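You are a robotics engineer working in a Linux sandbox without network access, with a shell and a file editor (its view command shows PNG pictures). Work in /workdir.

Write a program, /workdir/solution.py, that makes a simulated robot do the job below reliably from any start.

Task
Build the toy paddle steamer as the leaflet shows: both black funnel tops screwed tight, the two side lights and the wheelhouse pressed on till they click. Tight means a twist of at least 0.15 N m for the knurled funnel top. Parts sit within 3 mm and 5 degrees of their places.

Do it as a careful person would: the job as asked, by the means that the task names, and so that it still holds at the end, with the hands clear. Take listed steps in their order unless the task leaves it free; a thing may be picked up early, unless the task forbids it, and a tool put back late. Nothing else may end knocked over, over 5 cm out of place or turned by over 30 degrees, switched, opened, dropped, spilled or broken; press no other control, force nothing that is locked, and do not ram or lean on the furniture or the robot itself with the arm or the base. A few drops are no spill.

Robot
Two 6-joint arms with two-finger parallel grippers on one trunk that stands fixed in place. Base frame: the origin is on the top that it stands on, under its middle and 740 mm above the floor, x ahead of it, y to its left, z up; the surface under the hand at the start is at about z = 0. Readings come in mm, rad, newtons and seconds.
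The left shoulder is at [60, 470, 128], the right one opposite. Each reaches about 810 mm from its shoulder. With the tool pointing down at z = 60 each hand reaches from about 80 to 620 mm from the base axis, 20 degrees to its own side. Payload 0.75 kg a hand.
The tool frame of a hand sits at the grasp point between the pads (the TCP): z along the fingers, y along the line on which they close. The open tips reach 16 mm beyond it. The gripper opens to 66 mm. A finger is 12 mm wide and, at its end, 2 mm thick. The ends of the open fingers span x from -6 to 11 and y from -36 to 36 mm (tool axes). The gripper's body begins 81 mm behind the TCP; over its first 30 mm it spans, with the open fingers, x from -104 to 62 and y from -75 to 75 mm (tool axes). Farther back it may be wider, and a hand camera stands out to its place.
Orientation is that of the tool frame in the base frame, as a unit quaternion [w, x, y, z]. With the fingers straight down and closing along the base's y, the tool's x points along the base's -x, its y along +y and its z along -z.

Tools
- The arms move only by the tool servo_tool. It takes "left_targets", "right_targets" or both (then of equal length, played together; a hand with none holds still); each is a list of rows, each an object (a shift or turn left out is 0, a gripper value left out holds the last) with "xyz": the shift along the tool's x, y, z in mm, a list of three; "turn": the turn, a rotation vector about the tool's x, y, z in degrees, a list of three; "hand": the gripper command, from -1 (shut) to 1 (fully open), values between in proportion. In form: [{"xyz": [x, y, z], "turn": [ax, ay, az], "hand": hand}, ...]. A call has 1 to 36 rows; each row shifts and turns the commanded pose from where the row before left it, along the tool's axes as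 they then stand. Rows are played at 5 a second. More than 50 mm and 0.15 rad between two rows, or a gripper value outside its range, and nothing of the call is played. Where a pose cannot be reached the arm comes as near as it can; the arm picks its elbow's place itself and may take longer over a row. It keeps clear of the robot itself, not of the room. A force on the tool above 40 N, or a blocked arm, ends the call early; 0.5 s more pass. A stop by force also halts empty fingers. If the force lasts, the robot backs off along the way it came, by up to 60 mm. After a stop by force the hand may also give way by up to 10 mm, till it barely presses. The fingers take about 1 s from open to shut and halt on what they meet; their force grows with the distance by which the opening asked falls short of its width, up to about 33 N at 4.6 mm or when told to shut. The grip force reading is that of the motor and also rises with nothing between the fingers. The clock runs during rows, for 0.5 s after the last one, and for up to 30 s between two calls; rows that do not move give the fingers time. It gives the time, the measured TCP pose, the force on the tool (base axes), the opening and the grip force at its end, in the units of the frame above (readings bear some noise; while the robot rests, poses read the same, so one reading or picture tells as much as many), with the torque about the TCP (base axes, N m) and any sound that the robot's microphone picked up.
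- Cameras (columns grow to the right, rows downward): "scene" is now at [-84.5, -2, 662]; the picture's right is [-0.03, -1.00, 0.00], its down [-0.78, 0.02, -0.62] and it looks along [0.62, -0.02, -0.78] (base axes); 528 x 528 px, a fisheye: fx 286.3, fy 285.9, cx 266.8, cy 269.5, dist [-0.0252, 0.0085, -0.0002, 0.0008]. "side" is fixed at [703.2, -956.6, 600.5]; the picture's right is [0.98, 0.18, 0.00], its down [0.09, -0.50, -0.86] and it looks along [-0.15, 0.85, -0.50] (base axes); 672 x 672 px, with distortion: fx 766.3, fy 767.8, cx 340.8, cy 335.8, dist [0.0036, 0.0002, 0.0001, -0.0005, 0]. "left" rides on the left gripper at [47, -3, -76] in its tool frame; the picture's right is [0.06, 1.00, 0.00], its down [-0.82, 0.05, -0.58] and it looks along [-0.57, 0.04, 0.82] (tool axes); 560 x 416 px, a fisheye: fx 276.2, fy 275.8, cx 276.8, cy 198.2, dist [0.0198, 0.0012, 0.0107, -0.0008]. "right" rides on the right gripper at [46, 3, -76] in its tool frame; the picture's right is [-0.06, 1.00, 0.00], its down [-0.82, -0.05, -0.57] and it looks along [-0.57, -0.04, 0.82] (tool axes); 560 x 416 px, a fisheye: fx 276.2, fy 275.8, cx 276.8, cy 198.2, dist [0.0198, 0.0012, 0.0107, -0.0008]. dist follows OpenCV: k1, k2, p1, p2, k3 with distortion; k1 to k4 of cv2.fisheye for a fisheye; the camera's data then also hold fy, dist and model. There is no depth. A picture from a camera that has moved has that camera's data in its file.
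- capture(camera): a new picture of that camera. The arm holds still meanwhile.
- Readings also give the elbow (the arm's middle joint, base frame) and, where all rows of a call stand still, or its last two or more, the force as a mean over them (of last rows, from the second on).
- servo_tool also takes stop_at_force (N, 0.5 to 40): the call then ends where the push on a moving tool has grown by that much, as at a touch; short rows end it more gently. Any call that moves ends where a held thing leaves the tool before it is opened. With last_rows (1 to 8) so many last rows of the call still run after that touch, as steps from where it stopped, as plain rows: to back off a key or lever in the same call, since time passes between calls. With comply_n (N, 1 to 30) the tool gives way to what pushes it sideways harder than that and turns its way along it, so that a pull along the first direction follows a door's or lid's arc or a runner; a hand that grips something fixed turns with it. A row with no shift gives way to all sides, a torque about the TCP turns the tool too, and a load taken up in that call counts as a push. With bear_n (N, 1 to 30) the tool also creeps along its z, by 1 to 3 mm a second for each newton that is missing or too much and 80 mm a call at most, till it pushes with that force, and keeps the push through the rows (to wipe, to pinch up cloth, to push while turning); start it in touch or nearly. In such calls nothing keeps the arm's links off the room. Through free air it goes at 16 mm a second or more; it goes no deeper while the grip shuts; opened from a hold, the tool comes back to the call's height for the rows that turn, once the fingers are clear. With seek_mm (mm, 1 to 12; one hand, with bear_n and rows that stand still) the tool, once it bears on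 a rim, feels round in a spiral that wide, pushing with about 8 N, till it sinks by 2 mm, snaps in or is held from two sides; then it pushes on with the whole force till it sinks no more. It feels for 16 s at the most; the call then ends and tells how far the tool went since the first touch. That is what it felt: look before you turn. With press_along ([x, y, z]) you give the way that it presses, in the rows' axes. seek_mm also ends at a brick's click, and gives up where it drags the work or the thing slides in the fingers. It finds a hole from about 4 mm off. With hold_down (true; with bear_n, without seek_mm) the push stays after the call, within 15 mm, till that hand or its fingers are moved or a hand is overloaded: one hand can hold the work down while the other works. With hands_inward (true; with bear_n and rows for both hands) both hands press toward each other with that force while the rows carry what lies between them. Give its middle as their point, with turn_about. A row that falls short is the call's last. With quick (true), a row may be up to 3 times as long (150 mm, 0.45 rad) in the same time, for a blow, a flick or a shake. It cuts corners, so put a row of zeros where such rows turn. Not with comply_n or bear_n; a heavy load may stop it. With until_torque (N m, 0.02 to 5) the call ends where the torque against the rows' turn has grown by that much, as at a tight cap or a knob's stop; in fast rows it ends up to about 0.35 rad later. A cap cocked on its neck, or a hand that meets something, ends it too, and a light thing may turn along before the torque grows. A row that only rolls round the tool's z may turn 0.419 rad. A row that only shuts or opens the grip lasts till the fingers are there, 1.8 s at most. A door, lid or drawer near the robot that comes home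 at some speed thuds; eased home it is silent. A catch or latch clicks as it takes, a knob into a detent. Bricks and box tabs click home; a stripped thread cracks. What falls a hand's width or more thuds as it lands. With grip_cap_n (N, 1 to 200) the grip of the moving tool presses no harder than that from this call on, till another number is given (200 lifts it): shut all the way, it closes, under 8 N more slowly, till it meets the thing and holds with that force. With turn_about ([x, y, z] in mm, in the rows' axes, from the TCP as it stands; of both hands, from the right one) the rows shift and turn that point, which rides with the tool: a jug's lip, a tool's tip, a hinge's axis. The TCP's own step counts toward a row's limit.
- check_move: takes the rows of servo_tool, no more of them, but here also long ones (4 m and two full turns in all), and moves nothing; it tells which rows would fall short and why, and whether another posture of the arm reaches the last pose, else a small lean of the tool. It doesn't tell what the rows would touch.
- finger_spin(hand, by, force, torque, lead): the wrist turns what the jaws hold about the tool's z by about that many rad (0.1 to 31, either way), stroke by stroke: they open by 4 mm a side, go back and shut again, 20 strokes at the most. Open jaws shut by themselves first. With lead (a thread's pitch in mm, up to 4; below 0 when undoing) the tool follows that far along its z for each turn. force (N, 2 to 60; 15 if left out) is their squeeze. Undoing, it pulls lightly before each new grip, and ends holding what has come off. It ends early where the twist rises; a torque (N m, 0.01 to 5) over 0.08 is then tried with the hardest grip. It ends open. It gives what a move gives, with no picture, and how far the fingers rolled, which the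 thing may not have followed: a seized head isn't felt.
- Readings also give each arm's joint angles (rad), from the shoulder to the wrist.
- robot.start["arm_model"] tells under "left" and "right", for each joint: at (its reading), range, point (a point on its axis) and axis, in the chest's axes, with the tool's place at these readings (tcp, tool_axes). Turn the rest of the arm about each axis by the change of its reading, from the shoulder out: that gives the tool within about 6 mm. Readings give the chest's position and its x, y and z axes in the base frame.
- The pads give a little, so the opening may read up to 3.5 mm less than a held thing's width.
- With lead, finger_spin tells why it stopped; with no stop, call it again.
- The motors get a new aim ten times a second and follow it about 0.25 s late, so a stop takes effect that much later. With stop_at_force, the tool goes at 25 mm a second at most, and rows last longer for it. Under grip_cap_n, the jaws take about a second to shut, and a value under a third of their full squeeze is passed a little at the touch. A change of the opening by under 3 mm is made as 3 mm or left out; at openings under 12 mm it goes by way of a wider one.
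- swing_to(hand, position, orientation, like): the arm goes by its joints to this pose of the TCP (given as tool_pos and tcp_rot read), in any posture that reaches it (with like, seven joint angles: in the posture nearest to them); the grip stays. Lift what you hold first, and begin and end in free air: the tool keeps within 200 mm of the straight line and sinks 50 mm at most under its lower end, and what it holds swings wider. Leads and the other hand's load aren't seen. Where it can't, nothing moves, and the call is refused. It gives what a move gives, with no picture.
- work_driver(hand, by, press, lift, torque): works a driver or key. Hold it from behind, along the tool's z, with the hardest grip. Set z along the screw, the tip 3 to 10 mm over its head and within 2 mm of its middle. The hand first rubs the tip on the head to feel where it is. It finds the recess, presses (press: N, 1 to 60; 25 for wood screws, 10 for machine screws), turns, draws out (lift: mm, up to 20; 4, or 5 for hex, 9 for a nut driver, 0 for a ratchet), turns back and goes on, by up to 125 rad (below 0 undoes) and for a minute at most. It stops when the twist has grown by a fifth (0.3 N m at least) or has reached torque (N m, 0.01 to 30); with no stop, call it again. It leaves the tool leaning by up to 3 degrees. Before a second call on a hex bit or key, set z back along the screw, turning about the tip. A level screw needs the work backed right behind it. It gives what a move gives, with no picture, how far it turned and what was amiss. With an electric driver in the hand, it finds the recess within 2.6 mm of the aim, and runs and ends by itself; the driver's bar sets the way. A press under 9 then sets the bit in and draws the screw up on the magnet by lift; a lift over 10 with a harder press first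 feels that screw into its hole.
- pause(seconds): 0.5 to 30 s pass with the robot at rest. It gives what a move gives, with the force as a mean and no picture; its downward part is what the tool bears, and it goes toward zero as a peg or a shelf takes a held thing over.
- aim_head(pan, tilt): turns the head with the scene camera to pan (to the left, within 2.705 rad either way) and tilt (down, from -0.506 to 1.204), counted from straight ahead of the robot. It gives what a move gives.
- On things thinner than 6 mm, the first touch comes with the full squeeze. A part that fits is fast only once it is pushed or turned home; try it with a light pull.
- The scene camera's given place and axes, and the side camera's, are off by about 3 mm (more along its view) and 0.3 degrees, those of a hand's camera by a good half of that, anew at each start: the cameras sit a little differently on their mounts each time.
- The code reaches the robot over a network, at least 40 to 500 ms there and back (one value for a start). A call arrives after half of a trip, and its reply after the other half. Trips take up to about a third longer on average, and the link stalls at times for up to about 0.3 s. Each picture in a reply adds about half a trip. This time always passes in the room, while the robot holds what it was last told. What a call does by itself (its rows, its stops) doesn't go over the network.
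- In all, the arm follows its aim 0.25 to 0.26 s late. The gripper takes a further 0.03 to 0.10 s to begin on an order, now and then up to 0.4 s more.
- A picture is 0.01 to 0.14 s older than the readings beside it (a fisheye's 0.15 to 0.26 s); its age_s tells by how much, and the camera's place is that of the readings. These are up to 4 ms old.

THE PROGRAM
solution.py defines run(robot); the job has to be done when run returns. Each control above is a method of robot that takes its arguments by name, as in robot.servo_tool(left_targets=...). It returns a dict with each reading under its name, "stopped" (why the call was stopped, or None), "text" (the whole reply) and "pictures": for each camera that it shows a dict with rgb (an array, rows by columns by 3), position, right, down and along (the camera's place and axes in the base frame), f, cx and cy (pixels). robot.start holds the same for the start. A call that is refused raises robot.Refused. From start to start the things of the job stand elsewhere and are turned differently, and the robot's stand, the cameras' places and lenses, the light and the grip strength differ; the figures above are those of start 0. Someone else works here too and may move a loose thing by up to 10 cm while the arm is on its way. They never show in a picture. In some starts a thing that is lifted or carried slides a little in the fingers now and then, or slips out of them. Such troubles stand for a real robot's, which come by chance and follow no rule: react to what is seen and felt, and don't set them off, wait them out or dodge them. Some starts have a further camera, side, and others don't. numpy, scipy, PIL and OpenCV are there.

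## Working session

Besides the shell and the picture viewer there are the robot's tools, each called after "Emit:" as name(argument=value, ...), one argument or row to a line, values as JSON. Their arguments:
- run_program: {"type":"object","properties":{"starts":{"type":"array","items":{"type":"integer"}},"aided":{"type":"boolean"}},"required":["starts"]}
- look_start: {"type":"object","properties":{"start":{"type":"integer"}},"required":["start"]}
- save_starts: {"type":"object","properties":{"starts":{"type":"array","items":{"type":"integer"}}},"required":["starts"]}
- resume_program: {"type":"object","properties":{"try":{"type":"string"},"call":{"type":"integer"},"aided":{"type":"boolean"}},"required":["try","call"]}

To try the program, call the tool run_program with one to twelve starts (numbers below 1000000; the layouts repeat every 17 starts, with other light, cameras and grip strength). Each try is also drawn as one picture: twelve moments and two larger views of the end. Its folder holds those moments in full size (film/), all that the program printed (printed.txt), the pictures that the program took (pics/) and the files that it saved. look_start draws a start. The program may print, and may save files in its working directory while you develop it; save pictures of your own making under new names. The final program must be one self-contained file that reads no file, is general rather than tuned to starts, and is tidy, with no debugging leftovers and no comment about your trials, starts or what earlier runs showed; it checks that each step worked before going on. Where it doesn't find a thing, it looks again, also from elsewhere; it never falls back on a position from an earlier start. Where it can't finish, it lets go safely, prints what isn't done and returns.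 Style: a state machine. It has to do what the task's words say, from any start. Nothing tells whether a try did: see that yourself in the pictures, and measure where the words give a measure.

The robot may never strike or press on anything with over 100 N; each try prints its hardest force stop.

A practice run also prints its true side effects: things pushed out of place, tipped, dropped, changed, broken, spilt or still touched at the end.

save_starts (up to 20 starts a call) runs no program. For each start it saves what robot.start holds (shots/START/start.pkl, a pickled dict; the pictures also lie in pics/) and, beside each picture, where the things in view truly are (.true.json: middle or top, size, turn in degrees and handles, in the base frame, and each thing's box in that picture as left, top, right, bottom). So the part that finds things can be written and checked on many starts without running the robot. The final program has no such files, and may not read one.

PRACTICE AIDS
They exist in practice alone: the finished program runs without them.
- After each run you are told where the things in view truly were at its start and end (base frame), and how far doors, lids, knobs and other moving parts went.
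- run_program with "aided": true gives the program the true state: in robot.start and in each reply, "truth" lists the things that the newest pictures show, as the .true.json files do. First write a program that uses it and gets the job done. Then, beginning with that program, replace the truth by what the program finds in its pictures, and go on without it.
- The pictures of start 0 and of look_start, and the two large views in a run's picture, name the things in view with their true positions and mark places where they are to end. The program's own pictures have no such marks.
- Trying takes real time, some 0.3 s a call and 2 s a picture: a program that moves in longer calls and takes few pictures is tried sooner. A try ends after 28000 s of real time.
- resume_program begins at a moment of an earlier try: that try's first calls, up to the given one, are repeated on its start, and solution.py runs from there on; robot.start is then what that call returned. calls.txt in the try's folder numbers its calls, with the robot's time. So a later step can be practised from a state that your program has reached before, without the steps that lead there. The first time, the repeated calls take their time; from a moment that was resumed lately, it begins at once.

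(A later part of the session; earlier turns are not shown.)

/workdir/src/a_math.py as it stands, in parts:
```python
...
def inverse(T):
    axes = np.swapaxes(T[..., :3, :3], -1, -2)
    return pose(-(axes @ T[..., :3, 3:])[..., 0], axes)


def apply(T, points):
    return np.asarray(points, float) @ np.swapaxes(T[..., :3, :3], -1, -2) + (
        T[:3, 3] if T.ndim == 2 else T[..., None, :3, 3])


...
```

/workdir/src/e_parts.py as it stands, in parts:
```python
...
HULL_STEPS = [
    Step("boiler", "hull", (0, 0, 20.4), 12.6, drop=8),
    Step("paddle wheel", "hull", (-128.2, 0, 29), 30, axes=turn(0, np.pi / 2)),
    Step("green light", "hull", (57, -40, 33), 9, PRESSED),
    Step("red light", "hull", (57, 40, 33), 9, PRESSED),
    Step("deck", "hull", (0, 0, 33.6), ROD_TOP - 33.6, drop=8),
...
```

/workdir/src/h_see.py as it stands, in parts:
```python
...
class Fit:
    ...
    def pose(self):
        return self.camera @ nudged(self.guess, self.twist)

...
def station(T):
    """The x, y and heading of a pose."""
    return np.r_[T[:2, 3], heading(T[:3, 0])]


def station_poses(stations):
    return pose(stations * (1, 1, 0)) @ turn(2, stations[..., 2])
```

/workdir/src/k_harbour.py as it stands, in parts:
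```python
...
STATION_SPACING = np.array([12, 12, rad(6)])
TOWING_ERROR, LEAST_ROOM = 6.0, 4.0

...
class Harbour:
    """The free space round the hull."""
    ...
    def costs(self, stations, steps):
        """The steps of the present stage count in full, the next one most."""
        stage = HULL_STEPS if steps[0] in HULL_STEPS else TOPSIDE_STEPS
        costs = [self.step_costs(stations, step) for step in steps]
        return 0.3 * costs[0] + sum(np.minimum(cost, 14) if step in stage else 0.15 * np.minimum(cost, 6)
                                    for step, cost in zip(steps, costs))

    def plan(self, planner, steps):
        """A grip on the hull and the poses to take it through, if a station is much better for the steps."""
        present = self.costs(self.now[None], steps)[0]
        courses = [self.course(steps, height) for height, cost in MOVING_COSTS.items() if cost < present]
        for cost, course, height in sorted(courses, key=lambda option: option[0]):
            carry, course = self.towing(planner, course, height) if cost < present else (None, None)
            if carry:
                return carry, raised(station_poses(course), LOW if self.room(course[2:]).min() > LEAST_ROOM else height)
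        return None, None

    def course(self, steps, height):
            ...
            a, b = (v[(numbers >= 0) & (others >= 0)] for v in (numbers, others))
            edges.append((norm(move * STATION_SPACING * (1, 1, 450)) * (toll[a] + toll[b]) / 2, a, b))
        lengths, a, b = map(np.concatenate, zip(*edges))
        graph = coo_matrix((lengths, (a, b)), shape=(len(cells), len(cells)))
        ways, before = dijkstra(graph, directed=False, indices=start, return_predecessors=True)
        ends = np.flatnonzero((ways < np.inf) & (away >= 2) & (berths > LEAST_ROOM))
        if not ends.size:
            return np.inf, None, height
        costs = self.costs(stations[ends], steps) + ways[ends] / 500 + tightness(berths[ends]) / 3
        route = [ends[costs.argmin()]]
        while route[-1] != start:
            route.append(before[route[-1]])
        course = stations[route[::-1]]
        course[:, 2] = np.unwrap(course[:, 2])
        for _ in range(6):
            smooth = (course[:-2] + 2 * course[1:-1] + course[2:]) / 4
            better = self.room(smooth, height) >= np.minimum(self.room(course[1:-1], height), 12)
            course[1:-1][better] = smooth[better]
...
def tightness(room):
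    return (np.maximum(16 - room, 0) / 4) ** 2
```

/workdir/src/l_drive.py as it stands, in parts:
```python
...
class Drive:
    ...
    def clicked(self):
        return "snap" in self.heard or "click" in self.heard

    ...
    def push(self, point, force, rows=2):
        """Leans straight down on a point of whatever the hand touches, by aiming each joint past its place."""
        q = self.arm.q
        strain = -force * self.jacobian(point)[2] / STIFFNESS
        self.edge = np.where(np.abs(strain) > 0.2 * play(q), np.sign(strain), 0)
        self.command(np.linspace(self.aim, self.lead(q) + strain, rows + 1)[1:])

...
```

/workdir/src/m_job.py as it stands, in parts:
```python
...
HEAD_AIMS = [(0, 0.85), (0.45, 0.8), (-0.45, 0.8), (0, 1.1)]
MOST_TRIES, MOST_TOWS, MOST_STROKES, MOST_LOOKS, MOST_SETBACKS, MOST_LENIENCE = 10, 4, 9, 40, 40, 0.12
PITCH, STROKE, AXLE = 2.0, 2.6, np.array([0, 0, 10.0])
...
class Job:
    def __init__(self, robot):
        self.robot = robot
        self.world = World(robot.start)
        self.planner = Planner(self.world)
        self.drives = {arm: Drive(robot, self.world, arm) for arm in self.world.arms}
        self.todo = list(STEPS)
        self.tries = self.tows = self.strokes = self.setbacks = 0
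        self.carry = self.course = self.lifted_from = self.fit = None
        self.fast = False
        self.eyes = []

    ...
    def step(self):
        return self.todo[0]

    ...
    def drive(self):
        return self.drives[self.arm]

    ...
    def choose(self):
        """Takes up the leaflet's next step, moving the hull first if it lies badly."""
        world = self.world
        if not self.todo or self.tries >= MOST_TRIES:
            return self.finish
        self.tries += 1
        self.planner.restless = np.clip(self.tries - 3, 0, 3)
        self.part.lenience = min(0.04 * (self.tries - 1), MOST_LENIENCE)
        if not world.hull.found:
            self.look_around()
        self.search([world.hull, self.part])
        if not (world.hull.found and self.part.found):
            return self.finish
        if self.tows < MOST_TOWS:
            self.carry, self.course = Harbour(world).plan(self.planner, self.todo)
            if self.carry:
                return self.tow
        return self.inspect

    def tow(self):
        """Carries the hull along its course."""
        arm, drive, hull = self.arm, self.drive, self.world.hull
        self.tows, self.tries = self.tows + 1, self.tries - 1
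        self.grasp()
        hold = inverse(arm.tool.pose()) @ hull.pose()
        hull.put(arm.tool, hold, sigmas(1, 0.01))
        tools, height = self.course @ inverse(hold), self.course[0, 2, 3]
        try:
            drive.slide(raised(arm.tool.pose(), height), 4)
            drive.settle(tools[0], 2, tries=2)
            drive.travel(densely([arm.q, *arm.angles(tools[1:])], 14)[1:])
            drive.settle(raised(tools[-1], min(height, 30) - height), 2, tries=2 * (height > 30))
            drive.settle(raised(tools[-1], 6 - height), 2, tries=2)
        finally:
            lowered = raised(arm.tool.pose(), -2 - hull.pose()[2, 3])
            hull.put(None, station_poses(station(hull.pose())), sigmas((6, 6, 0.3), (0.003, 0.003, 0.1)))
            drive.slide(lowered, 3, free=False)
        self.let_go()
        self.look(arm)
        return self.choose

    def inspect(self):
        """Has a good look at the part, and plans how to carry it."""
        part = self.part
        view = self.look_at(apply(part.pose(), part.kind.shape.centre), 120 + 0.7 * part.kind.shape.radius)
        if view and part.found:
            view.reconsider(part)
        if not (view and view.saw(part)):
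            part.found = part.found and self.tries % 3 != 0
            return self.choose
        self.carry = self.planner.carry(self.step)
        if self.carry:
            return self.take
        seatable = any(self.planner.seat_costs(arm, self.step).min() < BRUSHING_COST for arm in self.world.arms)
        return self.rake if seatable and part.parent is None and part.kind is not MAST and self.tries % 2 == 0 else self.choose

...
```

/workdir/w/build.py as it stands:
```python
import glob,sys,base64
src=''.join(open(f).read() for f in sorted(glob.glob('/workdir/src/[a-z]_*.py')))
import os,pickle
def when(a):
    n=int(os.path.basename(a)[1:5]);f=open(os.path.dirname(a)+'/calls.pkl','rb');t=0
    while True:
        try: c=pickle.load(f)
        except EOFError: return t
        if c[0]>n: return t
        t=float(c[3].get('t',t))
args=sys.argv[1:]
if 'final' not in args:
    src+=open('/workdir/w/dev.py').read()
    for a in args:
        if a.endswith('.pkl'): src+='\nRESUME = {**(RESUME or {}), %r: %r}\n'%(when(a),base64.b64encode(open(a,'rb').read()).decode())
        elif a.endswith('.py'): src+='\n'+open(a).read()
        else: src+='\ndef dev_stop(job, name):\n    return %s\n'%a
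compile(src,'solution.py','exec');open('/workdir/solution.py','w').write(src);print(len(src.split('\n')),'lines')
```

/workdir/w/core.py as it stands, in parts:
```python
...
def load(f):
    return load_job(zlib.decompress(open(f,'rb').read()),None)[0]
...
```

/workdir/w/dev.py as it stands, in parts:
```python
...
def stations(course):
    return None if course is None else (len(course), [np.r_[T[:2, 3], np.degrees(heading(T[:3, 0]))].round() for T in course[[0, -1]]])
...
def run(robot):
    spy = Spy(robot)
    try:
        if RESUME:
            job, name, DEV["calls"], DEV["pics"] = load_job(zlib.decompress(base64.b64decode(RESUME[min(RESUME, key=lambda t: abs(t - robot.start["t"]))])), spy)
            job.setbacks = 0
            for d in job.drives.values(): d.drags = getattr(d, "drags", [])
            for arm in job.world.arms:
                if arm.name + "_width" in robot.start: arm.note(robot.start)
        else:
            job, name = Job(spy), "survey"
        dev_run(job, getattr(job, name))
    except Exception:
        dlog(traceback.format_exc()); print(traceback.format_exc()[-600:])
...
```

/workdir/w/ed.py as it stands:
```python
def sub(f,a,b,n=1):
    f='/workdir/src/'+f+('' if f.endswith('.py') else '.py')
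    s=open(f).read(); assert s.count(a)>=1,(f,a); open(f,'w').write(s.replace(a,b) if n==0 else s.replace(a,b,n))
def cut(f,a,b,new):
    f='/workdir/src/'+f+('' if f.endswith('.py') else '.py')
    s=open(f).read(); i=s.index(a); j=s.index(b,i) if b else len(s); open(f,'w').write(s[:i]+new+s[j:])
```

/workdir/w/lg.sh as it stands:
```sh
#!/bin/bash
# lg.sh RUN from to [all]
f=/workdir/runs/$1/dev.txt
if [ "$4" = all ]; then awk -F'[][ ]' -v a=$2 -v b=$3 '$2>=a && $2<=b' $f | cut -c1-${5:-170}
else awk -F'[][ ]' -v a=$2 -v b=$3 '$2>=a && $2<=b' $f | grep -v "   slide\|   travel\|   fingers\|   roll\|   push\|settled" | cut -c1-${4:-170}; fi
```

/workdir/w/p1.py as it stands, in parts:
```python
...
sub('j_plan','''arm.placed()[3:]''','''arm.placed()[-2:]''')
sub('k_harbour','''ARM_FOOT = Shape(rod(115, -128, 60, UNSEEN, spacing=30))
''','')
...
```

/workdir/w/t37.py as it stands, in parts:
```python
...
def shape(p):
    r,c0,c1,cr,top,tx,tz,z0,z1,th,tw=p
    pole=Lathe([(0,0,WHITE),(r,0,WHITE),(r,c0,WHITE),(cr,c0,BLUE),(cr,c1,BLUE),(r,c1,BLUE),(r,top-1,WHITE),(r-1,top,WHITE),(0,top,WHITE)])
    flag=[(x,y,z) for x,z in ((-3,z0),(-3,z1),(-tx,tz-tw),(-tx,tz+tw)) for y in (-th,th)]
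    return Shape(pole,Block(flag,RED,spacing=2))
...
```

```bash
cd /workdir/w; grep "CHOOSE\|course\|towing\|plan \|SETBACK\|TOW" ../runs/027_start55/dev.txt | cut -c1-200 | head -50; grep -n "SETBACK\|!!" ../runs/027_start64/dev.txt | cut -c1-200 | head -20
```

```text
[56 146] CHOOSE boiler try 0.0 h -16.6 [517.9 -34.2 -42.9]
[56 146]   course 16.0 (21, [array([518., -34., -43.]), array([434.,   2.,  77.])]) cost 12.4 now 67.0 2.2s
[56 146]   course 60.0 (21, [array([518., -34., -43.]), array([434.,   2.,  77.])]) cost 17.9 now 67.0 2.4s
[56 146]   towing hull right cost 4.0 lean 30 griptilt 30 w 9.1 at [496. -15.  60.] stop None (21, [array([518., -34., -43.]), array([434.,   2.,  77.])])
[56 146] TOW boiler try 1.0 h -16.6 [517.9 -34.2 -42.9]
[73 192] CHOOSE boiler try 0.0 h -16.6 [433.7   1.3  77.3]
[76 200]   plan boiler right cost 2.4 lean 20 griptilt 20 w 28.0 at [ 536. -262.   46.] stop None 0.6s
[101 241] CHOOSE paddle wheel try 0.0 h -2.3 [434.1   0.3  77.5]
[104 251]   plan paddle wheel right cost 1.4 lean 9 griptilt 100 w 46.0 at [ 634. -272.   30.] stop None 0.4s
[133 290] CHOOSE green light try 0.0 h -21.8 [433.9   1.4  77.6]
[137 300]   plan green light left cost 9.3 lean 49 griptilt 40 w 16.0 at [611. 278.  22.] stop None 9.6s
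[173 362] CHOOSE red light try 0.0 h -25.2 [433.3   6.3  78.2]
[176 370]   plan red light left cost 20.3 lean 0 griptilt 90 w 16.0 at [503. 186.  21.] stop (array([470., 480.,   8.]), array([ 0.7, -0.7,  0. ])) 9.7s
[186 394] SETBACK the fingers did not close on the thing
[188 397] CHOOSE red light try 1.0 h -25.3 [433.4   6.6  78.2]
[191 406]   plan red light left cost 20.3 lean 0 griptilt 90 w 16.0 at [503. 186.  21.] stop (array([470., 480.,   8.]), array([ 0.7, -0.7,  0. ])) 9.8s
[201 431] SETBACK the fingers did not close on the thing
[204 435] SETBACK stopped in row 4 (left hand): the held thing left the tool; the commanded pose is now the measured one
[206 438] CHOOSE red light try 2.0 h -25.2 [433.3   6.5  78.1]
[209 446]   plan None 11.1s
[209 446] CHOOSE red light try 3.0 h -25.4 [433.2   6.5  78.2]
[212 467]   plan None 10.2s
[221 498] CHOOSE red light try 4.0 h -25.4 [433.2   6.5  78.2]
[224 506]   plan red light left cost 17.5 lean 18 griptilt 80 w 16.0 at [515. 159.  20.] stop (array([470., 460.,   0.]), array([0., 0., 1.])) 10.5s
[233 532] SETBACK the hand does not get to the thing
[235 536] CHOOSE red light try 5.0 h -25.7 [431.7  -2.6  76.6]
[238 545]   plan red light left cost 20.4 lean 18 griptilt 80 w 16.0 at [514. 158.  20.] stop (array([470., 460.,   0.]), array([0., 0., 1.])) 10.9s
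[249 573] SETBACK the hand does not get to the thing
[251 577] CHOOSE red light try 6.0 h -26.1 [432.4  -5.1  76.1]
[255 589]   plan red light left cost 17.2 lean 6 griptilt 80 w 16.0 at [516. 147.  20.] stop (array([470., 460.,   0.]), array([0., 0., 1.])) 10.8s
[275 634] CHOOSE red light try 7.0 h -25.5 [434.8 -10.9  74.1]
[278 644]   plan red light left cost 13.8 lean 49 griptilt 40 w 16.0 at [348. 297.  19.] stop None 12.0s
[307 699] CHOOSE deck try 0.0 h -23.1 [433.4  -5.9  74.3]
[311 708]   plan deck right cost 4.4 lean 21 griptilt 20 w 58.4 at [ 381. -450.   29.] stop None 0.7s
[364 805] CHOOSE cabin try 0.0 h -38.4 [436.5  -3.6  74.4]
[367 813]   plan cabin right cost 2.3 lean 20 griptilt 20 w 46.4 at [ 631. -426.   39.] stop None 0.1s
[407 872] CHOOSE roof try 0.0 h -64.6 [437.3  -5.2  74.8]
[410 881]   plan roof right cost 1.9 lean 20 griptilt 20 w 56.0 at [ 536. -416.   30.] stop None 0.3s
[443 929] CHOOSE aft funnel try 0.0 h -79.6 [437.4  -5.   74.7]
[443 929]   course 16.0 (7, [array([437.,  -5.,  75.]), array([377.,  43.,  87.])]) cost 32.1 now 37.3 1.9s
[443 929]   course 60.0 (43, [array([437.,  -5.,  75.]), array([269., 355.,  27.])]) cost 19.0 now 37.3 1.9s
[443 929]   towing hull left cost 1.9 lean 20 griptilt 20 w 9.1 at [445.  22. 106.] stop None (43, [array([437.,  -5.,  75.]), array([269., 355.,  27.])])
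[443 929] TOW aft funnel try 1.0 h -79.6 [437.4  -5.   74.7]
[467 994] CHOOSE aft funnel try 0.0 h -79.7 [272.3 353.2  26.2]
[467 994]   course 16.0 (6, [array([272., 353.,  26.]), array([320., 365.,  50.])]) cost 5.3 now 5.4 1.7s
[467 994]   towing hull left cost 1.2 lean 0 griptilt 0 w 9.1 at [300. 364. 105.] stop None (6, [array([272., 353.,  26.]), array([320., 365.,  50.])])
[467 994] TOW aft funnel try 1.0 h -79.7 [272.3 353.2  26.2]
[486 1025] CHOOSE aft funnel try 0.0 h -79.7 [324.5 363.6  50.8]
[489 1030] CHOOSE aft funnel try 1.0 h -79.7 [324.5 363.5  50.8]
[492 1035]   plan aft funnel left cost 0.6 lean 1 griptilt 0 w 23.6 at [479. 190.  41.] stop None 0.3s
221:[211 385]    !! servo_tool None ['heard: snap']
301:[277 504]    !! servo_tool None ['heard: snap']
457:[410 711]    !! servo_tool stopped in row 3 (left hand): the force on the tool passed its limit at 40 N (the readings are from after the stop); the commanded pose is now the measured one []
460:[412 715] SETBACK stopped in row 3 (left hand): the force on the tool passed its limit at 40 N (the readings are from after the stop); the commanded pose is now the measured one
481:[425 741]    !! servo_tool stopped in row 4 (left hand): the force on the tool passed its limit at 40 N (the readings are from after the stop); the commanded pose is now the measured one []
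484:[427 745] SETBACK stopped in row 4 (left hand): the force on the tool passed its limit at 40 N (the readings are from after the stop); the commanded pose is now the measured one
502:[439 768]    !! servo_tool stopped in row 3 (left hand): the force on the tool passed its limit at 40 N (the readings are from after the stop); the commanded pose is now the measured one []
505:[441 771] SETBACK stopped in row 3 (left hand): the force on the tool passed its limit at 40 N (the readings are from after the stop); the commanded pose is now the measured one
522:[451 791]    !! servo_tool stopped in row 2 (left hand): the force on the tool passed its limit at 40 N (the readings are from after the stop); the commanded pose is now the measured one []
525:[453 795] SETBACK stopped in row 2 (left hand): the force on the tool passed its limit at 40 N (the readings are from after the stop); the commanded pose is now the measured one
584:[500 861]    !! servo_tool stopped in row 6 (left hand): the force on the tool passed its limit at 40 N (the readings are from after the stop); the commanded pose is now the measured one []
587:[502 864] SETBACK stopped in row 6 (left hand): the force on the tool passed its limit at 40 N (the readings are from after the stop); the commanded pose is now the measured one
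910:[790 1244]    !! servo_tool None ['heard: snap']
```

```bash
cd /workdir/w; ./lg.sh 027_start64 398 412 all 200; ./lg.sh 027_start64 413 520 200 | grep -v look
```

```text
[398 683]     slide r by [-5.5 -5.8 44.3] off [-1.2  2.   1.3] ang 6 F [ 0.  -1.4 -6.5]
[398 683] VERIFY roof try 1.0 h 0.0 [ 489.3 -100.1   43.9]
[400 684]   look v067 right roof:0.61 hull:0.73 deck:0.59 redligh:0.62 greenli:0.84 captain:0.63 sailor:0.78 smalltr:0.64 bigtray:0.65
[400 684]   seated True [ 0.5 -0.2  1.1] 0.8
[400 684] CHOOSE aft funnel try 0.0 h -79.5 [ 489.3 -100.    43.9]
[400 684]   course 16.0 (15, [array([ 489., -100.,   44.]), array([441.,   8., 116.])]) cost 36.0 now 62.3 2.0s
[400 684]   course 60.0 (51, [array([ 489., -100.,   44.]), array([297., 344.,  26.])]) cost 15.3 now 62.3 2.2s
[400 684]   towing hull left cost 6.2 lean 50 griptilt 50 w 9.1 at [506. -78. 140.] stop None (51, [array([ 489., -100.,   44.]), array([297., 344.,  26.])])
[400 684] TOW aft funnel try 1.0 h -79.5 [ 489.3 -100.    43.9]
[401 695]     travel r 13 at [ 367. -465.  242.] q [  1 -19 173  -1 158   1] off [5.6 2.3 4. ] bias [-5 -9  6  4 -2 -2]
[402 699]     travel l 15 at [483. -51. 168.] q [-92  61 110  16  57 -24] off [ 0.3  1.5 -1.1] bias [ 1 -3  0  4  0 -1]
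[404 700]   look v068 left hull:0.78 deck:0.70 roof:0.90 paddlew:0.68 bigtray:0.85
[405 702]     slide l by [ 14.3 -16.5 -17.1] off [ 1.  -0.  -0.6] ang 7 F [-9.8 13.6 -1.1]
[405 702]     settled 1.5 in 0 off [ 1.  -0.  -0.6] ang 7
[406 703]     slide l by [  8.6  -9.9 -11. ] off [ 0.7 -0.4 -0. ] ang 7 F [-11.7  14.5  -2.5]
[406 703]     settled 0.9 in 0 off [ 0.7 -0.4 -0. ] ang 7
[407 704]     fingers 0.0 -> 7.0
[408 708]     slide l by [-0. -0. 60.] off [ -0.2   0.5 -16. ] ang 35 F [-16.   20.4 -11.1]
[409 709]     slide l by [ 0.4 -0.  16. ] off [ -0.9   0.8 -21.8] ang 41 F [ 22.5 -31.7  -3. ]
[410 711]    !! servo_tool stopped in row 3 (left hand): the force on the tool passed its limit at 40 N (the readings are from after the stop); the commanded pose is now the measured one []
[411 712]     fix_aim
[412 715]     slide l by [ -0.   -0.  -41.5] off [-0.9  1.   2.5] ang 6 F [ 14.8 -16.8  -0.5] touch
[412 715] SETBACK stopped in row 3 (left hand): the force on the tool passed its limit at 40 N (the readings are from after the stop); the commanded pose is now the measured one
[412 715] RECOVER aft funnel try 0.0 h -79.6 [489.5 -95.3  44. ]
[414 718] CHOOSE aft funnel try 0.0 h -79.6 [489.5 -95.3  44. ]
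[414 718]   course 16.0 (16, [array([489., -95.,  44.]), array([453.,  13., 122.])]) cost 36.4 now 60.7 2.0s
[414 718]   course 60.0 (50, [array([489., -95.,  44.]), array([297., 337.,  32.])]) cost 14.9 now 60.7 2.2s
[414 718]   towing hull left cost 7.9 lean 50 griptilt 50 w 9.1 at [507. -73. 140.] stop None (50, [array([489., -95.,  44.]), array([297., 337.,  32.])])
[414 718] TOW aft funnel try 1.0 h -79.6 [489.5 -95.3  44. ]
[425 741]    !! servo_tool stopped in row 4 (left hand): the force on the tool passed its limit at 40 N (the readings are from after the stop); the commanded pose is now the measured one []
[426 742]     fix_aim
[427 745] SETBACK stopped in row 4 (left hand): the force on the tool passed its limit at 40 N (the readings are from after the stop); the commanded pose is now the measured one
[427 745] RECOVER aft funnel try 0.0 h -79.6 [484.3 -87.1  43.9]
[429 748] CHOOSE aft funnel try 0.0 h -79.6 [484.3 -87.1  43.9]
[429 748]   course 16.0 (15, [array([484., -87.,  44.]), array([460.,  -3., 122.])]) cost 36.7 now 57.6 1.8s
[429 748]   course 60.0 (48, [array([484., -87.,  44.]), array([280., 333.,  26.])]) cost 15.2 now 57.6 1.9s
[429 748]   towing hull left cost 6.5 lean 40 griptilt 40 w 9.1 at [502. -66. 105.] stop None (48, [array([484., -87.,  44.]), array([280., 333.,  26.])])
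[429 748] TOW aft funnel try 1.0 h -79.6 [484.3 -87.1  43.9]
[439 768]    !! servo_tool stopped in row 3 (left hand): the force on the tool passed its limit at 40 N (the readings are from after the stop); the commanded pose is now the measured one []
[440 769]     fix_aim
[441 771] SETBACK stopped in row 3 (left hand): the force on the tool passed its limit at 40 N (the readings are from after the stop); the commanded pose is now the measured one
[441 771] RECOVER aft funnel try 0.0 h -79.6 [479.5 -79.2  44.1]
[443 774] CHOOSE aft funnel try 0.0 h -79.6 [479.5 -79.2  44.1]
[443 774]   course 16.0 (15, [array([479., -79.,  44.]), array([443.,   5., 116.])]) cost 36.2 now 54.7 1.5s
[443 774]   course 60.0 (49, [array([479., -79.,  44.]), array([299., 353.,  26.])]) cost 15.1 now 54.7 1.5s
[443 774]   towing hull left cost 4.6 lean 40 griptilt 40 w 9.1 at [498. -58. 105.] stop None (49, [array([479., -79.,  44.]), array([299., 353.,  26.])])
[443 774] TOW aft funnel try 1.0 h -79.6 [479.5 -79.2  44.1]
[451 791]    !! servo_tool stopped in row 2 (left hand): the force on the tool passed its limit at 40 N (the readings are from after the stop); the commanded pose is now the measured one []
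[452 792]     fix_aim
[453 795] SETBACK stopped in row 2 (left hand): the force on the tool passed its limit at 40 N (the readings are from after the stop); the commanded pose is now the measured one
[453 795] RECOVER aft funnel try 0.0 h -79.6 [475.2 -72.2  44.1]
[455 798] CHOOSE aft funnel try 0.0 h -79.6 [475.2 -72.2  44.1]
[455 798] INSPECT aft funnel try 1.0 h -79.6 [475.2 -72.2  44.1]
[458 801]   plan aft funnel left cost 3.8 lean 40 griptilt 40 w 23.6 at [459. 169.  40.] stop None 0.2s
[458 801] TAKE aft funnel try 1.0 h -79.6 [475.4 -74.5  43.5]
[468 815] INSERT aft funnel try 1.0 h -56.3 [475.1 -73.7  43.5]
[485 836]   lower from 51.0 to 0.0 True h 2.8 xy [ 1.1 -0.2]
[485 836] RELEASE aft funnel try 1.0 h 2.8 [475.5 -74.3  43.8]
[487 840] VERIFY aft funnel try 1.0 h 0.0 [475.5 -74.3  43.8]
[489 841]   seated True [ 0.1 -0.3  0.6] 0.5
[489 841] CHOOSE fore funnel try 0.0 h -79.7 [475.5 -73.2  44.4]
[489 841]   course 16.0 (15, [array([475., -73.,  44.]), array([451.,  -1., 116.])]) cost 34.5 now 48.7 1.5s
[489 841]   course 60.0 (48, [array([475., -73.,  44.]), array([283., 335.,  26.])]) cost 14.6 now 48.7 1.6s
[489 841]   towing hull left cost 5.2 lean 40 griptilt 40 w 9.1 at [493. -52. 105.] stop None (48, [array([475., -73.,  44.]), array([283., 335.,  26.])])
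[489 841] TOW fore funnel try 1.0 h -79.7 [475.5 -73.2  44.4]
[500 861]    !! servo_tool stopped in row 6 (left hand): the force on the tool passed its limit at 40 N (the readings are from after the stop); the commanded pose is now the measured one []
[501 862]     fix_aim
[502 864] SETBACK stopped in row 6 (left hand): the force on the tool passed its limit at 40 N (the readings are from after the stop); the commanded pose is now the measured one
[502 864] RECOVER fore funnel try 0.0 h -79.5 [475.  -53.1  41.1]
[504 867] CHOOSE fore funnel try 0.0 h -79.5 [475.  -53.1  41.1]
[504 867]   course 16.0 (17, [array([475., -53.,  41.]), array([451.,  -5., 119.])]) cost 34.9 now 46.8 1.7s
[504 867]   course 60.0 (47, [array([475., -53.,  41.]), array([295., 355.,  23.])]) cost 14.8 now 46.8 1.7s
[504 867]   towing hull left cost 4.1 lean 40 griptilt 40 w 9.1 at [494. -33. 105.] stop None (47, [array([475., -53.,  41.]), array([295., 355.,  23.])])
[504 867] TOW fore funnel try 1.0 h -79.5 [475.  -53.1  41.1]
```

```bash
cd /workdir/w; cat > e64.py <<'EOF'
from ed import *
sub('k_harbour','''    def plan(self, planner, steps):
        """A grip on the hull and the poses to take it through, if a station is much better for the steps."""
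        present = self.costs(self.now[None], steps)[0]
''','''    def elbowing(self, stations, steps):
        """How much the hull at each station would be in the way of the hand that picks up the steps' parts."""
        parts = [self.world.things[step.part] for step in steps if (step in HULL_STEPS) == (steps[0] in HULL_STEPS)]
        cost = np.zeros(len(stations))
        for part in [part for part in parts if part.found and part.parent is None and not part.kind.large]:
            x, y, _ = apply(inverse(station_poses(stations)), apply(part.pose(), part.kind.shape.centre)[None])[:, 0].T
            gap = np.hypot(np.maximum(np.abs(x) - 120, 0), y) - 50 - part.kind.shape.high[0]
            cost += np.clip((ELBOW_ROOM - gap) / 12, 0, 3) ** 2 / 3
        return cost

    def plan(self, planner, steps, stalled):
        """A grip on the hull and the poses to take it through, if a station is much better for the steps.

        After a tow that has stalled, the dearer of the two heights comes first.
        """
        present = self.costs(self.now[None], steps)[0] + planner.restless * self.elbowing(self.now[None], steps[:1])[0]
''')
sub('k_harbour','key=lambda option: option[0]):','key=lambda option: option[0], reverse=stalled):')
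sub('k_harbour','''        costs = self.costs(stations[ends], steps) + ways[ends] / 500 + tightness(berths[ends]) / 3
''','''        costs = self.costs(stations[ends], steps) + self.elbowing(stations[ends], steps)
        costs += ways[ends] / 500 + tightness(berths[ends]) / 3
''')
sub('k_harbour','TOWING_ERROR, LEAST_ROOM = 6.0, 4.0','TOWING_ERROR, LEAST_ROOM, ELBOW_ROOM = 6.0, 4.0, 45.0')
sub('m_job','.plan(self.planner, self.todo)','.plan(self.planner, self.todo, self.stalled)')
sub('m_job','        self.fast = False\n        self.eyes','        self.fast = self.stalled = False\n        self.eyes')
sub('m_job','''self.course[0, 2, 3]
        try:''','''self.course[0, 2, 3]
        self.stalled = not self.stalled
        try:''')
sub('m_job','''height), 2, tries=2)
        finally:''','''height), 2, tries=2)
            self.stalled = False
        finally:''')
sub('m_job','= 10, 4, 9, 40, 40, 0.12','= 10, 6, 9, 40, 40, 0.12')
sub('m_job','self.tries % 2 == 0 else self.choose','self.tries > 1 else self.choose')
s=open('dev.py').read()
s=s.replace('''            job.setbacks = 0
''','''            job.setbacks = 0; job.stalled = getattr(job, "stalled", False); job.planner.shunned = getattr(job.planner, "shunned", [])
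''');open('dev.py','w').write(s)
EOF
python e64.py; cat > t51.py <<'EOF'
from core import *
import sys,time,re
for run in sorted(glob.glob('../runs/027_start*')):
  for f in sorted(glob.glob(run+'/s*_tow.pkl')):
    job=load(f);w=job.world;p=job.planner;p.restless=0;p.shunned=[]
    if job.tows: continue
    h=Harbour(w);old=station(job.course[-1])
    c,course=h.plan(p,job.todo,False)
    new=None if c is None else station(course[-1])
    print(f[8:],job.step.part,'old',old*(1,1,57.3),'%.1f %.1f'%(h.costs(old[None],job.todo)[0],h.elbowing(old[None],job.todo)[0]),'new',*([None] if new is None else [new*(1,1,57.3),'%.1f %.1f'%(h.costs(new[None],job.todo)[0],h.elbowing(new[None],job.todo)[0])]))
EOF
python t51.py
```

```text
027_start36/s0050_tow.pkl boiler old [ 377.24 -107.56   93.87] 25.9 0.0 new [ 377.24 -107.56   93.87] 25.9 0.0
027_start36/s0408_tow.pkl aft funnel old [320.   205.42  70.25] 1.2 2.1 new [284.   205.42  70.25] 1.2 0.0
027_start40/s0041_tow.pkl boiler old [353.83 -30.57  83.5 ] 1.5 0.0 new [353.83 -30.57  83.5 ] 1.5 0.0
027_start40/s0381_tow.pkl aft funnel old [312.89 330.54  72.02] 1.2 2.6 new [276.89 330.54  48.02] 2.3 0.0
027_start42/s0035_tow.pkl boiler old [378.39  22.83  95.74] 8.1 0.0 new [378.39  22.83  95.74] 8.1 0.0
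027_start42/s0460_tow.pkl aft funnel old [455.26  31.57  23.66] 37.9 0.0 new [455.26  31.57  23.66] 37.9 0.0
027_start43/s0042_tow.pkl boiler old [367.95  35.66  82.96] 5.8 0.0 new [367.95  35.66  82.96] 5.8 0.0
027_start43/s0411_tow.pkl aft funnel old [436.51 143.2   48.95] 0.0 0.0 new [436.51 143.2   48.95] 0.0 0.0
027_start44/s0053_tow.pkl boiler old [386.82   4.29  72.12] 5.8 0.0 new [386.82   4.29  72.12] 5.8 0.0
027_start44/s0221_tow.pkl red light old [383.59 -69.39  77.69] 8.4 0.0 new [383.59 -69.39  77.69] 8.4 0.0
027_start44/s0395_tow.pkl aft funnel old [449.48   3.02 -71.99] 62.2 3.0 new [449.48   3.02 -71.99] 62.2 3.0
027_start45/s0041_tow.pkl boiler old [365.98  66.51  88.61] 10.2 0.0 new [365.98  66.51  88.61] 10.2 0.0
027_start45/s0497_tow.pkl aft funnel old [368.4   93.44  95.64] 19.9 3.0 new None
027_start45/s0579_tow.pkl aft top old [370.21 189.29  90.08] 0.3 0.1 new [370.21 189.29  90.08] 0.3 0.1
027_start46/s0042_tow.pkl boiler old [ 561.52  -11.21 -165.91] 28.6 0.0 new [ 561.52  -11.21 -165.91] 28.6 0.0
027_start46/s0464_tow.pkl aft funnel old [409.17  68.   125.9 ] 14.5 2.6 new [409.17  68.   125.9 ] 14.5 2.6
027_start46/s0543_tow.pkl aft top old [368.77 107.49 102.38] 1.2 0.0 new [368.77 107.49 102.38] 1.2 0.0
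027_start50/s0039_tow.pkl boiler old [ 499.02 -200.24  -37.26] 22.2 0.0 new [ 499.02 -200.24  -37.26] 22.2 0.0
027_start50/s0504_tow.pkl aft funnel old [508.64 -74.51 -38.09] 78.7 0.0 new [508.64 -74.51 -38.09] 78.7 0.0
027_start54/s0061_tow.pkl boiler old [363.19   9.61  82.78] 4.6 0.0 new [363.19   9.61  82.78] 4.6 0.0
027_start54/s0369_tow.pkl aft funnel old [312.6  363.45  46.92] 1.8 0.0 new [312.6  363.45  46.92] 1.8 0.0
027_start55/s0056_tow.pkl boiler old [433.87   1.84  77.07] 7.6 1.3 new [433.87   1.84  77.07] 7.6 1.3
027_start55/s0443_tow.pkl aft funnel old [269.37 355.01  26.74] 7.3 0.0 new [269.37 355.01  26.74] 7.3 0.0
027_start58/s0039_tow.pkl boiler old [368.12 -23.33  86.21] 11.5 0.0 new [368.12 -23.33  86.21] 11.5 0.0
027_start58/s0346_tow.pkl aft funnel old [512.49 103.87 165.41] 30.1 5.8 new None
027_start58/s0441_tow.pkl aft top old [319.69 346.41 -62.18] 10.6 0.0 new [319.69 346.41 -62.18] 10.6 0.0
027_start64/s0038_tow.pkl boiler old [ 510.25 -138.17  147.21] 24.2 0.0 new [ 510.25 -138.17  147.21] 24.2 0.0
027_start64/s0215_tow.pkl red light old [ 488.74 -104.53   44.72] 14.3 0.0 new [ 488.74 -104.53   44.72] 14.3 0.0
027_start64/s0400_tow.pkl aft funnel old [297.26 344.03  25.88] 2.3 0.0 new [297.26 344.03  25.88] 2.3 0.0
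027_start64/s0489_tow.pkl fore funnel old [283.49 334.84  26.39] 2.7 0.0 new [283.49 334.84  26.39] 2.7 0.0
```

```bash
cd /workdir/w; ls ../runs/027_start{40,54,58,50}/s*_press.pkl; cat > x_thumb.py <<'EOF'
def _press(self):
    self.drive.push(self.part.pose()[:3, 3], 1)
    self.fast = self.drive.clicked()
    return self.release
_press.__name__ = "press"
Job.press = _press
EOF
f=$(ls ../runs/027_start40/s*_press.pkl | head -1); echo $f; python build.py "name == 'choose' and job.step.part == 'deck' or job.setbacks > 3" $f x_thumb.py
```

```text
../runs/027_start40/s0175_press.pkl
../runs/027_start40/s0234_press.pkl
../runs/027_start40/s0722_press.pkl
../runs/027_start50/s0275_press.pkl
../runs/027_start50/s0359_press.pkl
../runs/027_start50/s0862_press.pkl
../runs/027_start54/s0213_press.pkl
../runs/027_start54/s0243_press.pkl
../runs/027_start54/s0705_press.pkl
../runs/027_start58/s0167_press.pkl
../runs/027_start58/s0220_press.pkl
../runs/027_start58/s0712_press.pkl
../runs/027_start40/s0175_press.pkl
2803 lines
```

Emit:
resume_program(
  try="027_start40",
  call=175,
)

```text
start 40: the program ran to its end; ended at 1108 s after 401 calls; force stops 0; side effects: none; picture: runs/028_start40/film.png
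truly, at the start (base frame, mm): steamer hull middle [492.0, -16.0, 68.0], turned 11.0 degrees; toy boiler middle [552.0, -280.0, 25.0], turned 86.0 degrees; paddle wheel middle [647.0, -288.0, 27.0], turned 86.0 degrees; steamer deck middle [444.0, -343.0, 27.0], turned -99.0 degrees; steamer cabin middle [638.0, -420.0, 21.0], turned 86.0 degrees; cabin roof middle [544.0, -403.0, 21.0], turned 86.0 degrees; steamer funnel middle [370.0, 184.0, 20.0], turned -175.0 degrees; steamer funnel middle [379.0, 254.0, 20.0], turned -125.0 degrees; life ring middle [595.0, 309.0, 9.0], turned -180.0 degrees; flag mast middle [458.0, 357.0, 54.0], turned 90.0 degrees; toy captain middle [500.0, 364.0, 23.0], turned -122.0 degrees; toy sailor middle [590.0, 210.0, 23.0], turned -167.0 degrees; knurled funnel top middle [519.0, 233.0, 12.0], turned 90.0 degrees; knurled funnel top middle [546.0, 174.0, 8.0], turned 29.0 degrees; red side light middle [587.0, 258.0, 12.0], turned -3.0 degrees; green side light middle [665.0, 236.0, 12.0], turned 86.0 degrees
truly, at the end (base frame, mm): steamer hull middle [346.0, -48.0, 68.0], turned 92.0 degrees; toy boiler middle [346.0, -63.0, 41.0], turned 136.0 degrees; paddle wheel middle [351.0, -191.0, 29.0], turned 92.0 degrees; steamer deck middle [444.0, -343.0, 27.0], turned -99.0 degrees; steamer cabin middle [638.0, -420.0, 21.0], turned 86.0 degrees; cabin roof middle [544.0, -403.0, 21.0], turned 86.0 degrees; steamer funnel middle [361.0, 193.0, 20.0], turned -166.0 degrees; steamer funnel middle [379.0, 254.0, 20.0], turned -125.0 degrees; life ring middle [596.0, 310.0, 9.0], turned -180.0 degrees; flag mast middle [460.0, 358.0, 54.0], turned 90.0 degrees; toy captain middle [501.0, 365.0, 23.0], turned -122.0 degrees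; toy sailor middle [591.0, 211.0, 23.0], turned -167.0 degrees; knurled funnel top middle [521.0, 234.0, 12.0], turned 90.0 degrees; knurled funnel top middle [546.0, 174.0, 8.0], turned 29.0 degrees; red side light middle [303.0, -7.0, 49.0], turned -36.0 degrees; green side light middle [384.0, -5.0, 46.0], turned 128.0 degrees
setback 347 set_down red light the hand has landed on something
setback 529 insert red light the boat is not where it was
Not done: red light, deck, cabin, roof, aft funnel, fore funnel, aft top, fore top, wheelhouse, sailor, captain, life ring, mast
t 1108 calls 576 pics 105 real 1484 left 13
```

```bash
cd /workdir/w; ./lg.sh 028_start40 175 215 all 170; ./lg.sh 028_start40 216 576 150 | grep -v "look\|seated"| head -90
```

```text
[175 0] PRESS green light try 2.0 h 5.1 [352.1 -28.8  82.4]
[176 332]     push 1 moved [-1.1  1.2  0.2] F [-7.7 10.5 -2.7]
[176 332] RELEASE green light try 2.0 h 5.3 [352.1 -28.8  82.4]
[177 333]     fingers 24.3 -> 24.8
[178 335]     slide l by [ 0.4  1.3 45. ] off [-0.8  0.2  0. ] ang 2 F [-0.6  0.  -4.1]
[178 335] THUMB green light try 2.0 h 0.0 [352.1 -28.8  82.4]
[180 336]   look v036 left hull:0.73 mast:0.56 wheelho:0.58 greenli:0.74 foretop:0.96 captain:0.75 liferin:0.83 smalltr:0.56
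[181 338]     fingers 0.0 -> 0.0
[182 340]     slide l by [ -3.3   0.6 -33.9] off [-1.2 -1.9  5.1] ang 7 F [  9.8 -11.5   1.8]
[183 341]     slide l by [ 1.2  1.9 -8.1] off [1.6 0.8 0. ] ang 5 F [ 2.  -2.1  6.2]
[186 344]     slide l by [-1.1 -1.9  0.1] off [ 1.7  1.5 -0.3] ang 6 F [ 4.5 -3.9  7.4]
[188 346]     settled 0.8 in 6 off [ 1.5  0.6 -0.4] ang 7
[189 348]     slide l by [-1.6 -0.6 -6.6] off [ 3.7 -0.4  6.1] ang 18 F [ 8.3 -7.2 13. ] touch
[190 349]     push 6 moved [ 0.4  0.5 -0.3] F [ 1.5 -2.1 11.8]
[191 350]     push 11 moved [ 0.4  0.4 -0.2] F [ 6.9 -7.3 16.7]
[192 351]    !! servo_tool None ['heard: snap']
[192 351]     push 16 moved [-3.4  0.5 -3.7] F [ 2.5 -4.3 19.3]
[193 352]     push 1 moved [-0.7  0.5  0.4] F [-3.5  5.   1. ]
[194 354]     slide l by [-0.4  0.7 25. ] off [-0.3  1.4 -3.8] ang 7 F [ 0.4 -0.5 -5.4]
[194 354] VERIFY green light try 2.0 h 0.5 [350.4 -28.9  83.5]
[196 355]   look v037 left hull:0.71 wheelho:0.60 greenli:0.62 captain:0.86 smalltr:0.81
[196 355] CHOOSE red light try 0.0 h -21.7 [350.3 -29.   83.4]
[196 355] INSPECT red light try 1.0 h -21.7 [350.3 -29.   83.4]
[197 360]     travel l 13 at [564. 267. 141.] q [-36  58 101  -5 139   2] off [ 1.6  0.  -1.5] bias [-2 -4  0 -3  2  3]
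[199 361]   FLIPPED aft top
[199 361]   look v038 left foretop:0.95 liferin:0.90 afttop:0.85 sailor:0.79 redligh:0.87 wheelho:0.63 smalltr:0.67
[199 361]   plan red light left cost 7.8 lean 30 griptilt 60 w 16.0 at [581. 262.  24.] stop (array([490., 460.,   0.]), array([0., 0., 1.])) 8.7s
[199 361] TAKE red light try 1.0 h -21.8 [350.3 -29.   83.4]
[200 374]     travel l 11 at [583. 283.  70.] q [-15  72 109 -58 128 158] off [ 0.9 -1.   5.9] bias [-1 -1  2 -5  2  4]
[202 375]   look v039 left hull:0.65 liferin:0.75 foretop:0.86 sailor:0.71 afttop:0.93 redligh:0.90 deck:0.62 cabin:0.70 roof:0.65 smalltr:0.61 bigtray:0.67
[203 377]     slide l by [ -0.5 -10.3 -28.1] off [-0.8 -0.9 -0.3] ang 11 F [2.1 0.2 3.6]
[203 377]     settled 1.5 in 0 off [-0.8 -0.9 -0.3] ang 11
[204 379]     slide l by [  0.6  -8.  -15.4] off [-0.5 -0.4 -0.3] ang 6 F [0.1 1.2 2.7]
[204 379]     settled 0.9 in 0 off [-0.5 -0.4 -0.3] ang 6
[205 380]     fingers 0.0 -> 15.0
[206 382]     slide l by [-0. -0. 25.] off [ 0.1 -0.2 -2.2] ang 6 F [ 0.1 -0.1 -5.4]
[208 383]   look v040 left sailor:0.72 foretop:0.84 aftfunn:0.53 redligh:0.83 cabin:0.71 roof:0.78 smalltr:0.54 bigtray:0.73
[208 383] SET_DOWN red light try 1.0 h 1.3 [350.3 -29.   83.4]
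[209 390]     travel l 31 at [497. 465.  46.] q [ 18  79 112 -45 180 -57] off [ 1.3 -1.5  2. ] bias [ 2 -3  4 -7  0 -4]
[211 392]   look v041 left captain:0.78 redligh:0.85 liferin:0.76 smalltr:0.81
[212 394]     slide l by [ -0.2   1.8 -21.6] off [ 0.8  0.1 -0.5] ang 6 F [2.8 0.9 3.3]
[212 394]     settled 1.5 in 0 off [ 0.8  0.1 -0.5] ang 6
[213 395]     slide l by [-0.8 -0.1 -6. ] off [ 0.5 -0.2  0.3] ang 4 F [2.6 1.1 4. ] touch
[214 396]     fingers 23.9 -> 24.4
[215 398]     slide l by [19.7 20.3 35. ] off [-0.4  0.6 -0.1] ang 4 F [-15.2  -3.    0.3]
[217 399] CHOOSE red light try 1.0 h -33.3 [349.7 -30.2  83.4]
[217 399] INSPECT red light try 2.0 h -33.3 [349.7 -30.2  83.4]
[220 405]   plan red light left cost 0.7 lean 0 griptilt 0 w 16.0 at [494. 461.  23.] stop None 0.3s
[220 405] TAKE red light try 2.0 h -33.3 [349.7 -30.1  83.4]
[229 417] INSERT red light try 2.0 h -10.7 [349.7 -30.2  83.4]
[244 440]     rub 0 moved [-0.3  1.2 -3.2] F [-5.1  7.4  4.3]
[244 440]   coax from 8.9 True h 5.7 xy [-0.   0.5]
[244 440]   lower from 9.0 to 6.0 True h 5.7 xy [-0.   0.5]
[244 440] PRESS red light try 2.0 h 5.7 [349.8 -30.1  83.4]
[245 442] RELEASE red light try 2.0 h 5.9 [349.8 -30.1  83.4]
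[247 445] THUMB red light try 2.0 h 0.0 [349.8 -30.1  83.4]
[267 468] VERIFY red light try 2.0 h 4.0 [349.6 -30.5  83.5]
[280 492] CHOOSE red light try 2.0 h 2.4 [349.6 -30.6  83.6]
[280 492] INSPECT red light try 3.0 h 2.4 [349.6 -30.6  83.6]
[284 503]   FLIPPED red light
[284 503]   plan None 8.7s
[284 503] RAKE red light try 3.0 h -33.3 [349.4 -30.5  83.6]
[284 503] CHOOSE red light try 3.0 h -33.3 [349.4 -30.5  83.6]
[284 503] INSPECT red light try 4.0 h -33.3 [349.4 -30.5  83.6]
[288 537]   plan None 8.2s
[288 537] RAKE red light try 4.0 h -33.2 [349.4 -30.5  83.6]
[288 537] CHOOSE red light try 4.0 h -33.2 [349.4 -30.5  83.6]
[288 537]   towing hull right cost 4.0 lean 10 griptilt 10 w 9.1 at [354.  -2. 106.] stop None (5, [array([349., -31.,  84.]), array([373., -55.,  72.
[288 537] TOW red light try 5.0 h -33.2 [349.4 -30.5  83.6]
[307 591] CHOOSE red light try 4.0 h -33.0 [375.6 -54.1  72.4]
[310 596]   towing hull left cost 4.1 lean 20 griptilt 20 w 9.1 at [384. -27. 106.] stop None (5, [array([376., -54.,  72.]), array([424., -54.,  66.]
[310 596] TOW red light try 5.0 h -0.1 [375.6 -54.1  72.4]
[327 630] CHOOSE red light try 4.0 h -0.1 [425.1 -56.   66.8]
[327 630] INSPECT red light try 5.0 h -0.1 [425.1 -56.   66.8]
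[331 641]   plan red light left cost 15.7 lean 18 griptilt 80 w 16.0 at [408.  14.  53.] stop (array([330.,   0.,   0.]), array([0., 0., 1.])) 10.5s
[331 641] TAKE red light try 5.0 h 7.7 [424.8 -55.6  66.7]
[342 671] SET_DOWN red light try 5.0 h 7.4 [424.7 -55.5  66.7]
[345 676]   hunt hull False [424.7 -55.5   1.2]
[347 683]     fix_aim
[347 683] SETBACK the hand has landed on something
[347 683] RECOVER red light try 5.0 h 18.5 [424.7 -55.5  66.7]
[354 694] SET_DOWN red light try 6.0 h 193.5 [393.6  28.7  86.8]
[363 707]   FLIPPED red light
[363 707] CHOOSE red light try 6.0 h -33.1 [392.4  28.4  86.8]
[363 707] INSPECT red light try 7.0 h -33.1 [392.4  28.4  86.8]
[366 714]   plan red light left cost 3.4 lean 10 griptilt 10 w 16.0 at [498. 459.  23.] stop None 0.3s
[366 714] TAKE red light try 7.0 h -33.2 [392.8  28.3  86.8]
[379 734] INSERT red light try 7.0 h -9.5 [392.9  28.2  86.8]
[392 753]   lower from 9.0 to 6.0 True h 7.4 xy [0.3 0. ]
[392 753] PRESS red light try 7.0 h 7.4 [394.1  29.5  87.3]
[393 754] RELEASE red light try 7.0 h 7.5 [394.1  29.5  87.3]
[395 758] THUMB red light try 7.0 h 0.0 [394.1  29.5  87.3]
[411 777] VERIFY red light try 7.0 h 5.5 [393.7  29.8  87.3]
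[422 792] CHOOSE red light try 7.0 h 3.6 [393.7  29.5  87.3]
[422 792]   towing hull left cost 5.2 lean 20 griptilt 20 w 9.1 at [395.  57.  61.] stop None (9, [array([394.,  30.,  87.]), array([394., -54.,  63.]
[422 792] TOW red light try 8.0 h 3.6 [393.7  29.5  87.3]
[438 825] CHOOSE red light try 7.0 h 4.2 [392.  -56.1  64.7]
[438 825] INSPECT red light try 8.0 h 4.2 [392.  -56.1  64.7]
[442 838] CHOOSE red light try 8.0 h -25.3 [391.9 -56.   64.8]
[446 848]   towing hull right cost 5.7 lean 10 griptilt 10 w 9.1 at [404. -29. 105.] stop None (5, [array([392., -56.,  65.]), array([440., -68.,  59.
[446 848] TOW red light try 9.0 h -0.1 [392.  -56.   64.8]
[463 883] CHOOSE red light try 8.0 h 1.0 [440.1 -66.8  58.8]
[470 897]   towing hull right cost 6.1 lean 20 griptilt 20 w 9.1 at [455. -43. 141.] stop None (21, [array([440., -67.,  59.]), array([344., -67.,  89
[470 897] TOW red light try 9.0 h -0.1 [440.1 -66.7  58.7]
[487 946] CHOOSE red light try 8.0 h 1.5 [344.  -64.5  88.8]
[511 988] INSPECT red light try 9.0 h -0.1 [343.9 -64.6  88.8]
[515 1001]   plan red light left cost 3.3 lean 10 griptilt 10 w 16.0 at [306.  -9.  58.] stop None 0.7s
[515 1001] TAKE red light try 9.0 h 1.3 [343.9 -64.6  88.8]
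[526 1020]   hunt hull False [343.9 -64.5   1.5]
[526 1020] INSERT red light try 9.0 h 21.3 [343.9 -64.5  88.7]
[529 1031] SETBACK the boat is not where it was
[529 1031] RECOVER red light try 9.0 h 41.3 [340.1 -63.   92.1]
[536 1045] INSERT red light try 10.0 h 182.6 [339.4 -63.3  91.3]
[548 1061]   lower from 9.0 to 6.0 True h 6.4 xy [0.7 0.4]
[548 1061] PRESS red light try 10.0 h 6.4 [339.9 -63.   91.8]
[549 1062] RELEASE red light try 10.0 h 6.6 [339.9 -63.   91.8]
[551 1066] THUMB red light try 10.0 h 0.0 [339.9 -63.   91.8]
[563 1080] VERIFY red light try 10.0 h 5.6 [340.  -63.6  91.9]
[575 1103] CHOOSE red light try 10.0 h 3.4 [339.9 -63.4  92. ]
[575 1103] FINISH red light try 10.0 h 3.4 [339.9 -63.4  92. ]
[576 1108] END [('boiler', array([-0.2, -0.2, -0.8]), 0.2), ('paddle wheel', array([ 0.9,  0.7, -0.9]), 1.3), ('green light', array([ 0.1, -0. ,  0.1]
```

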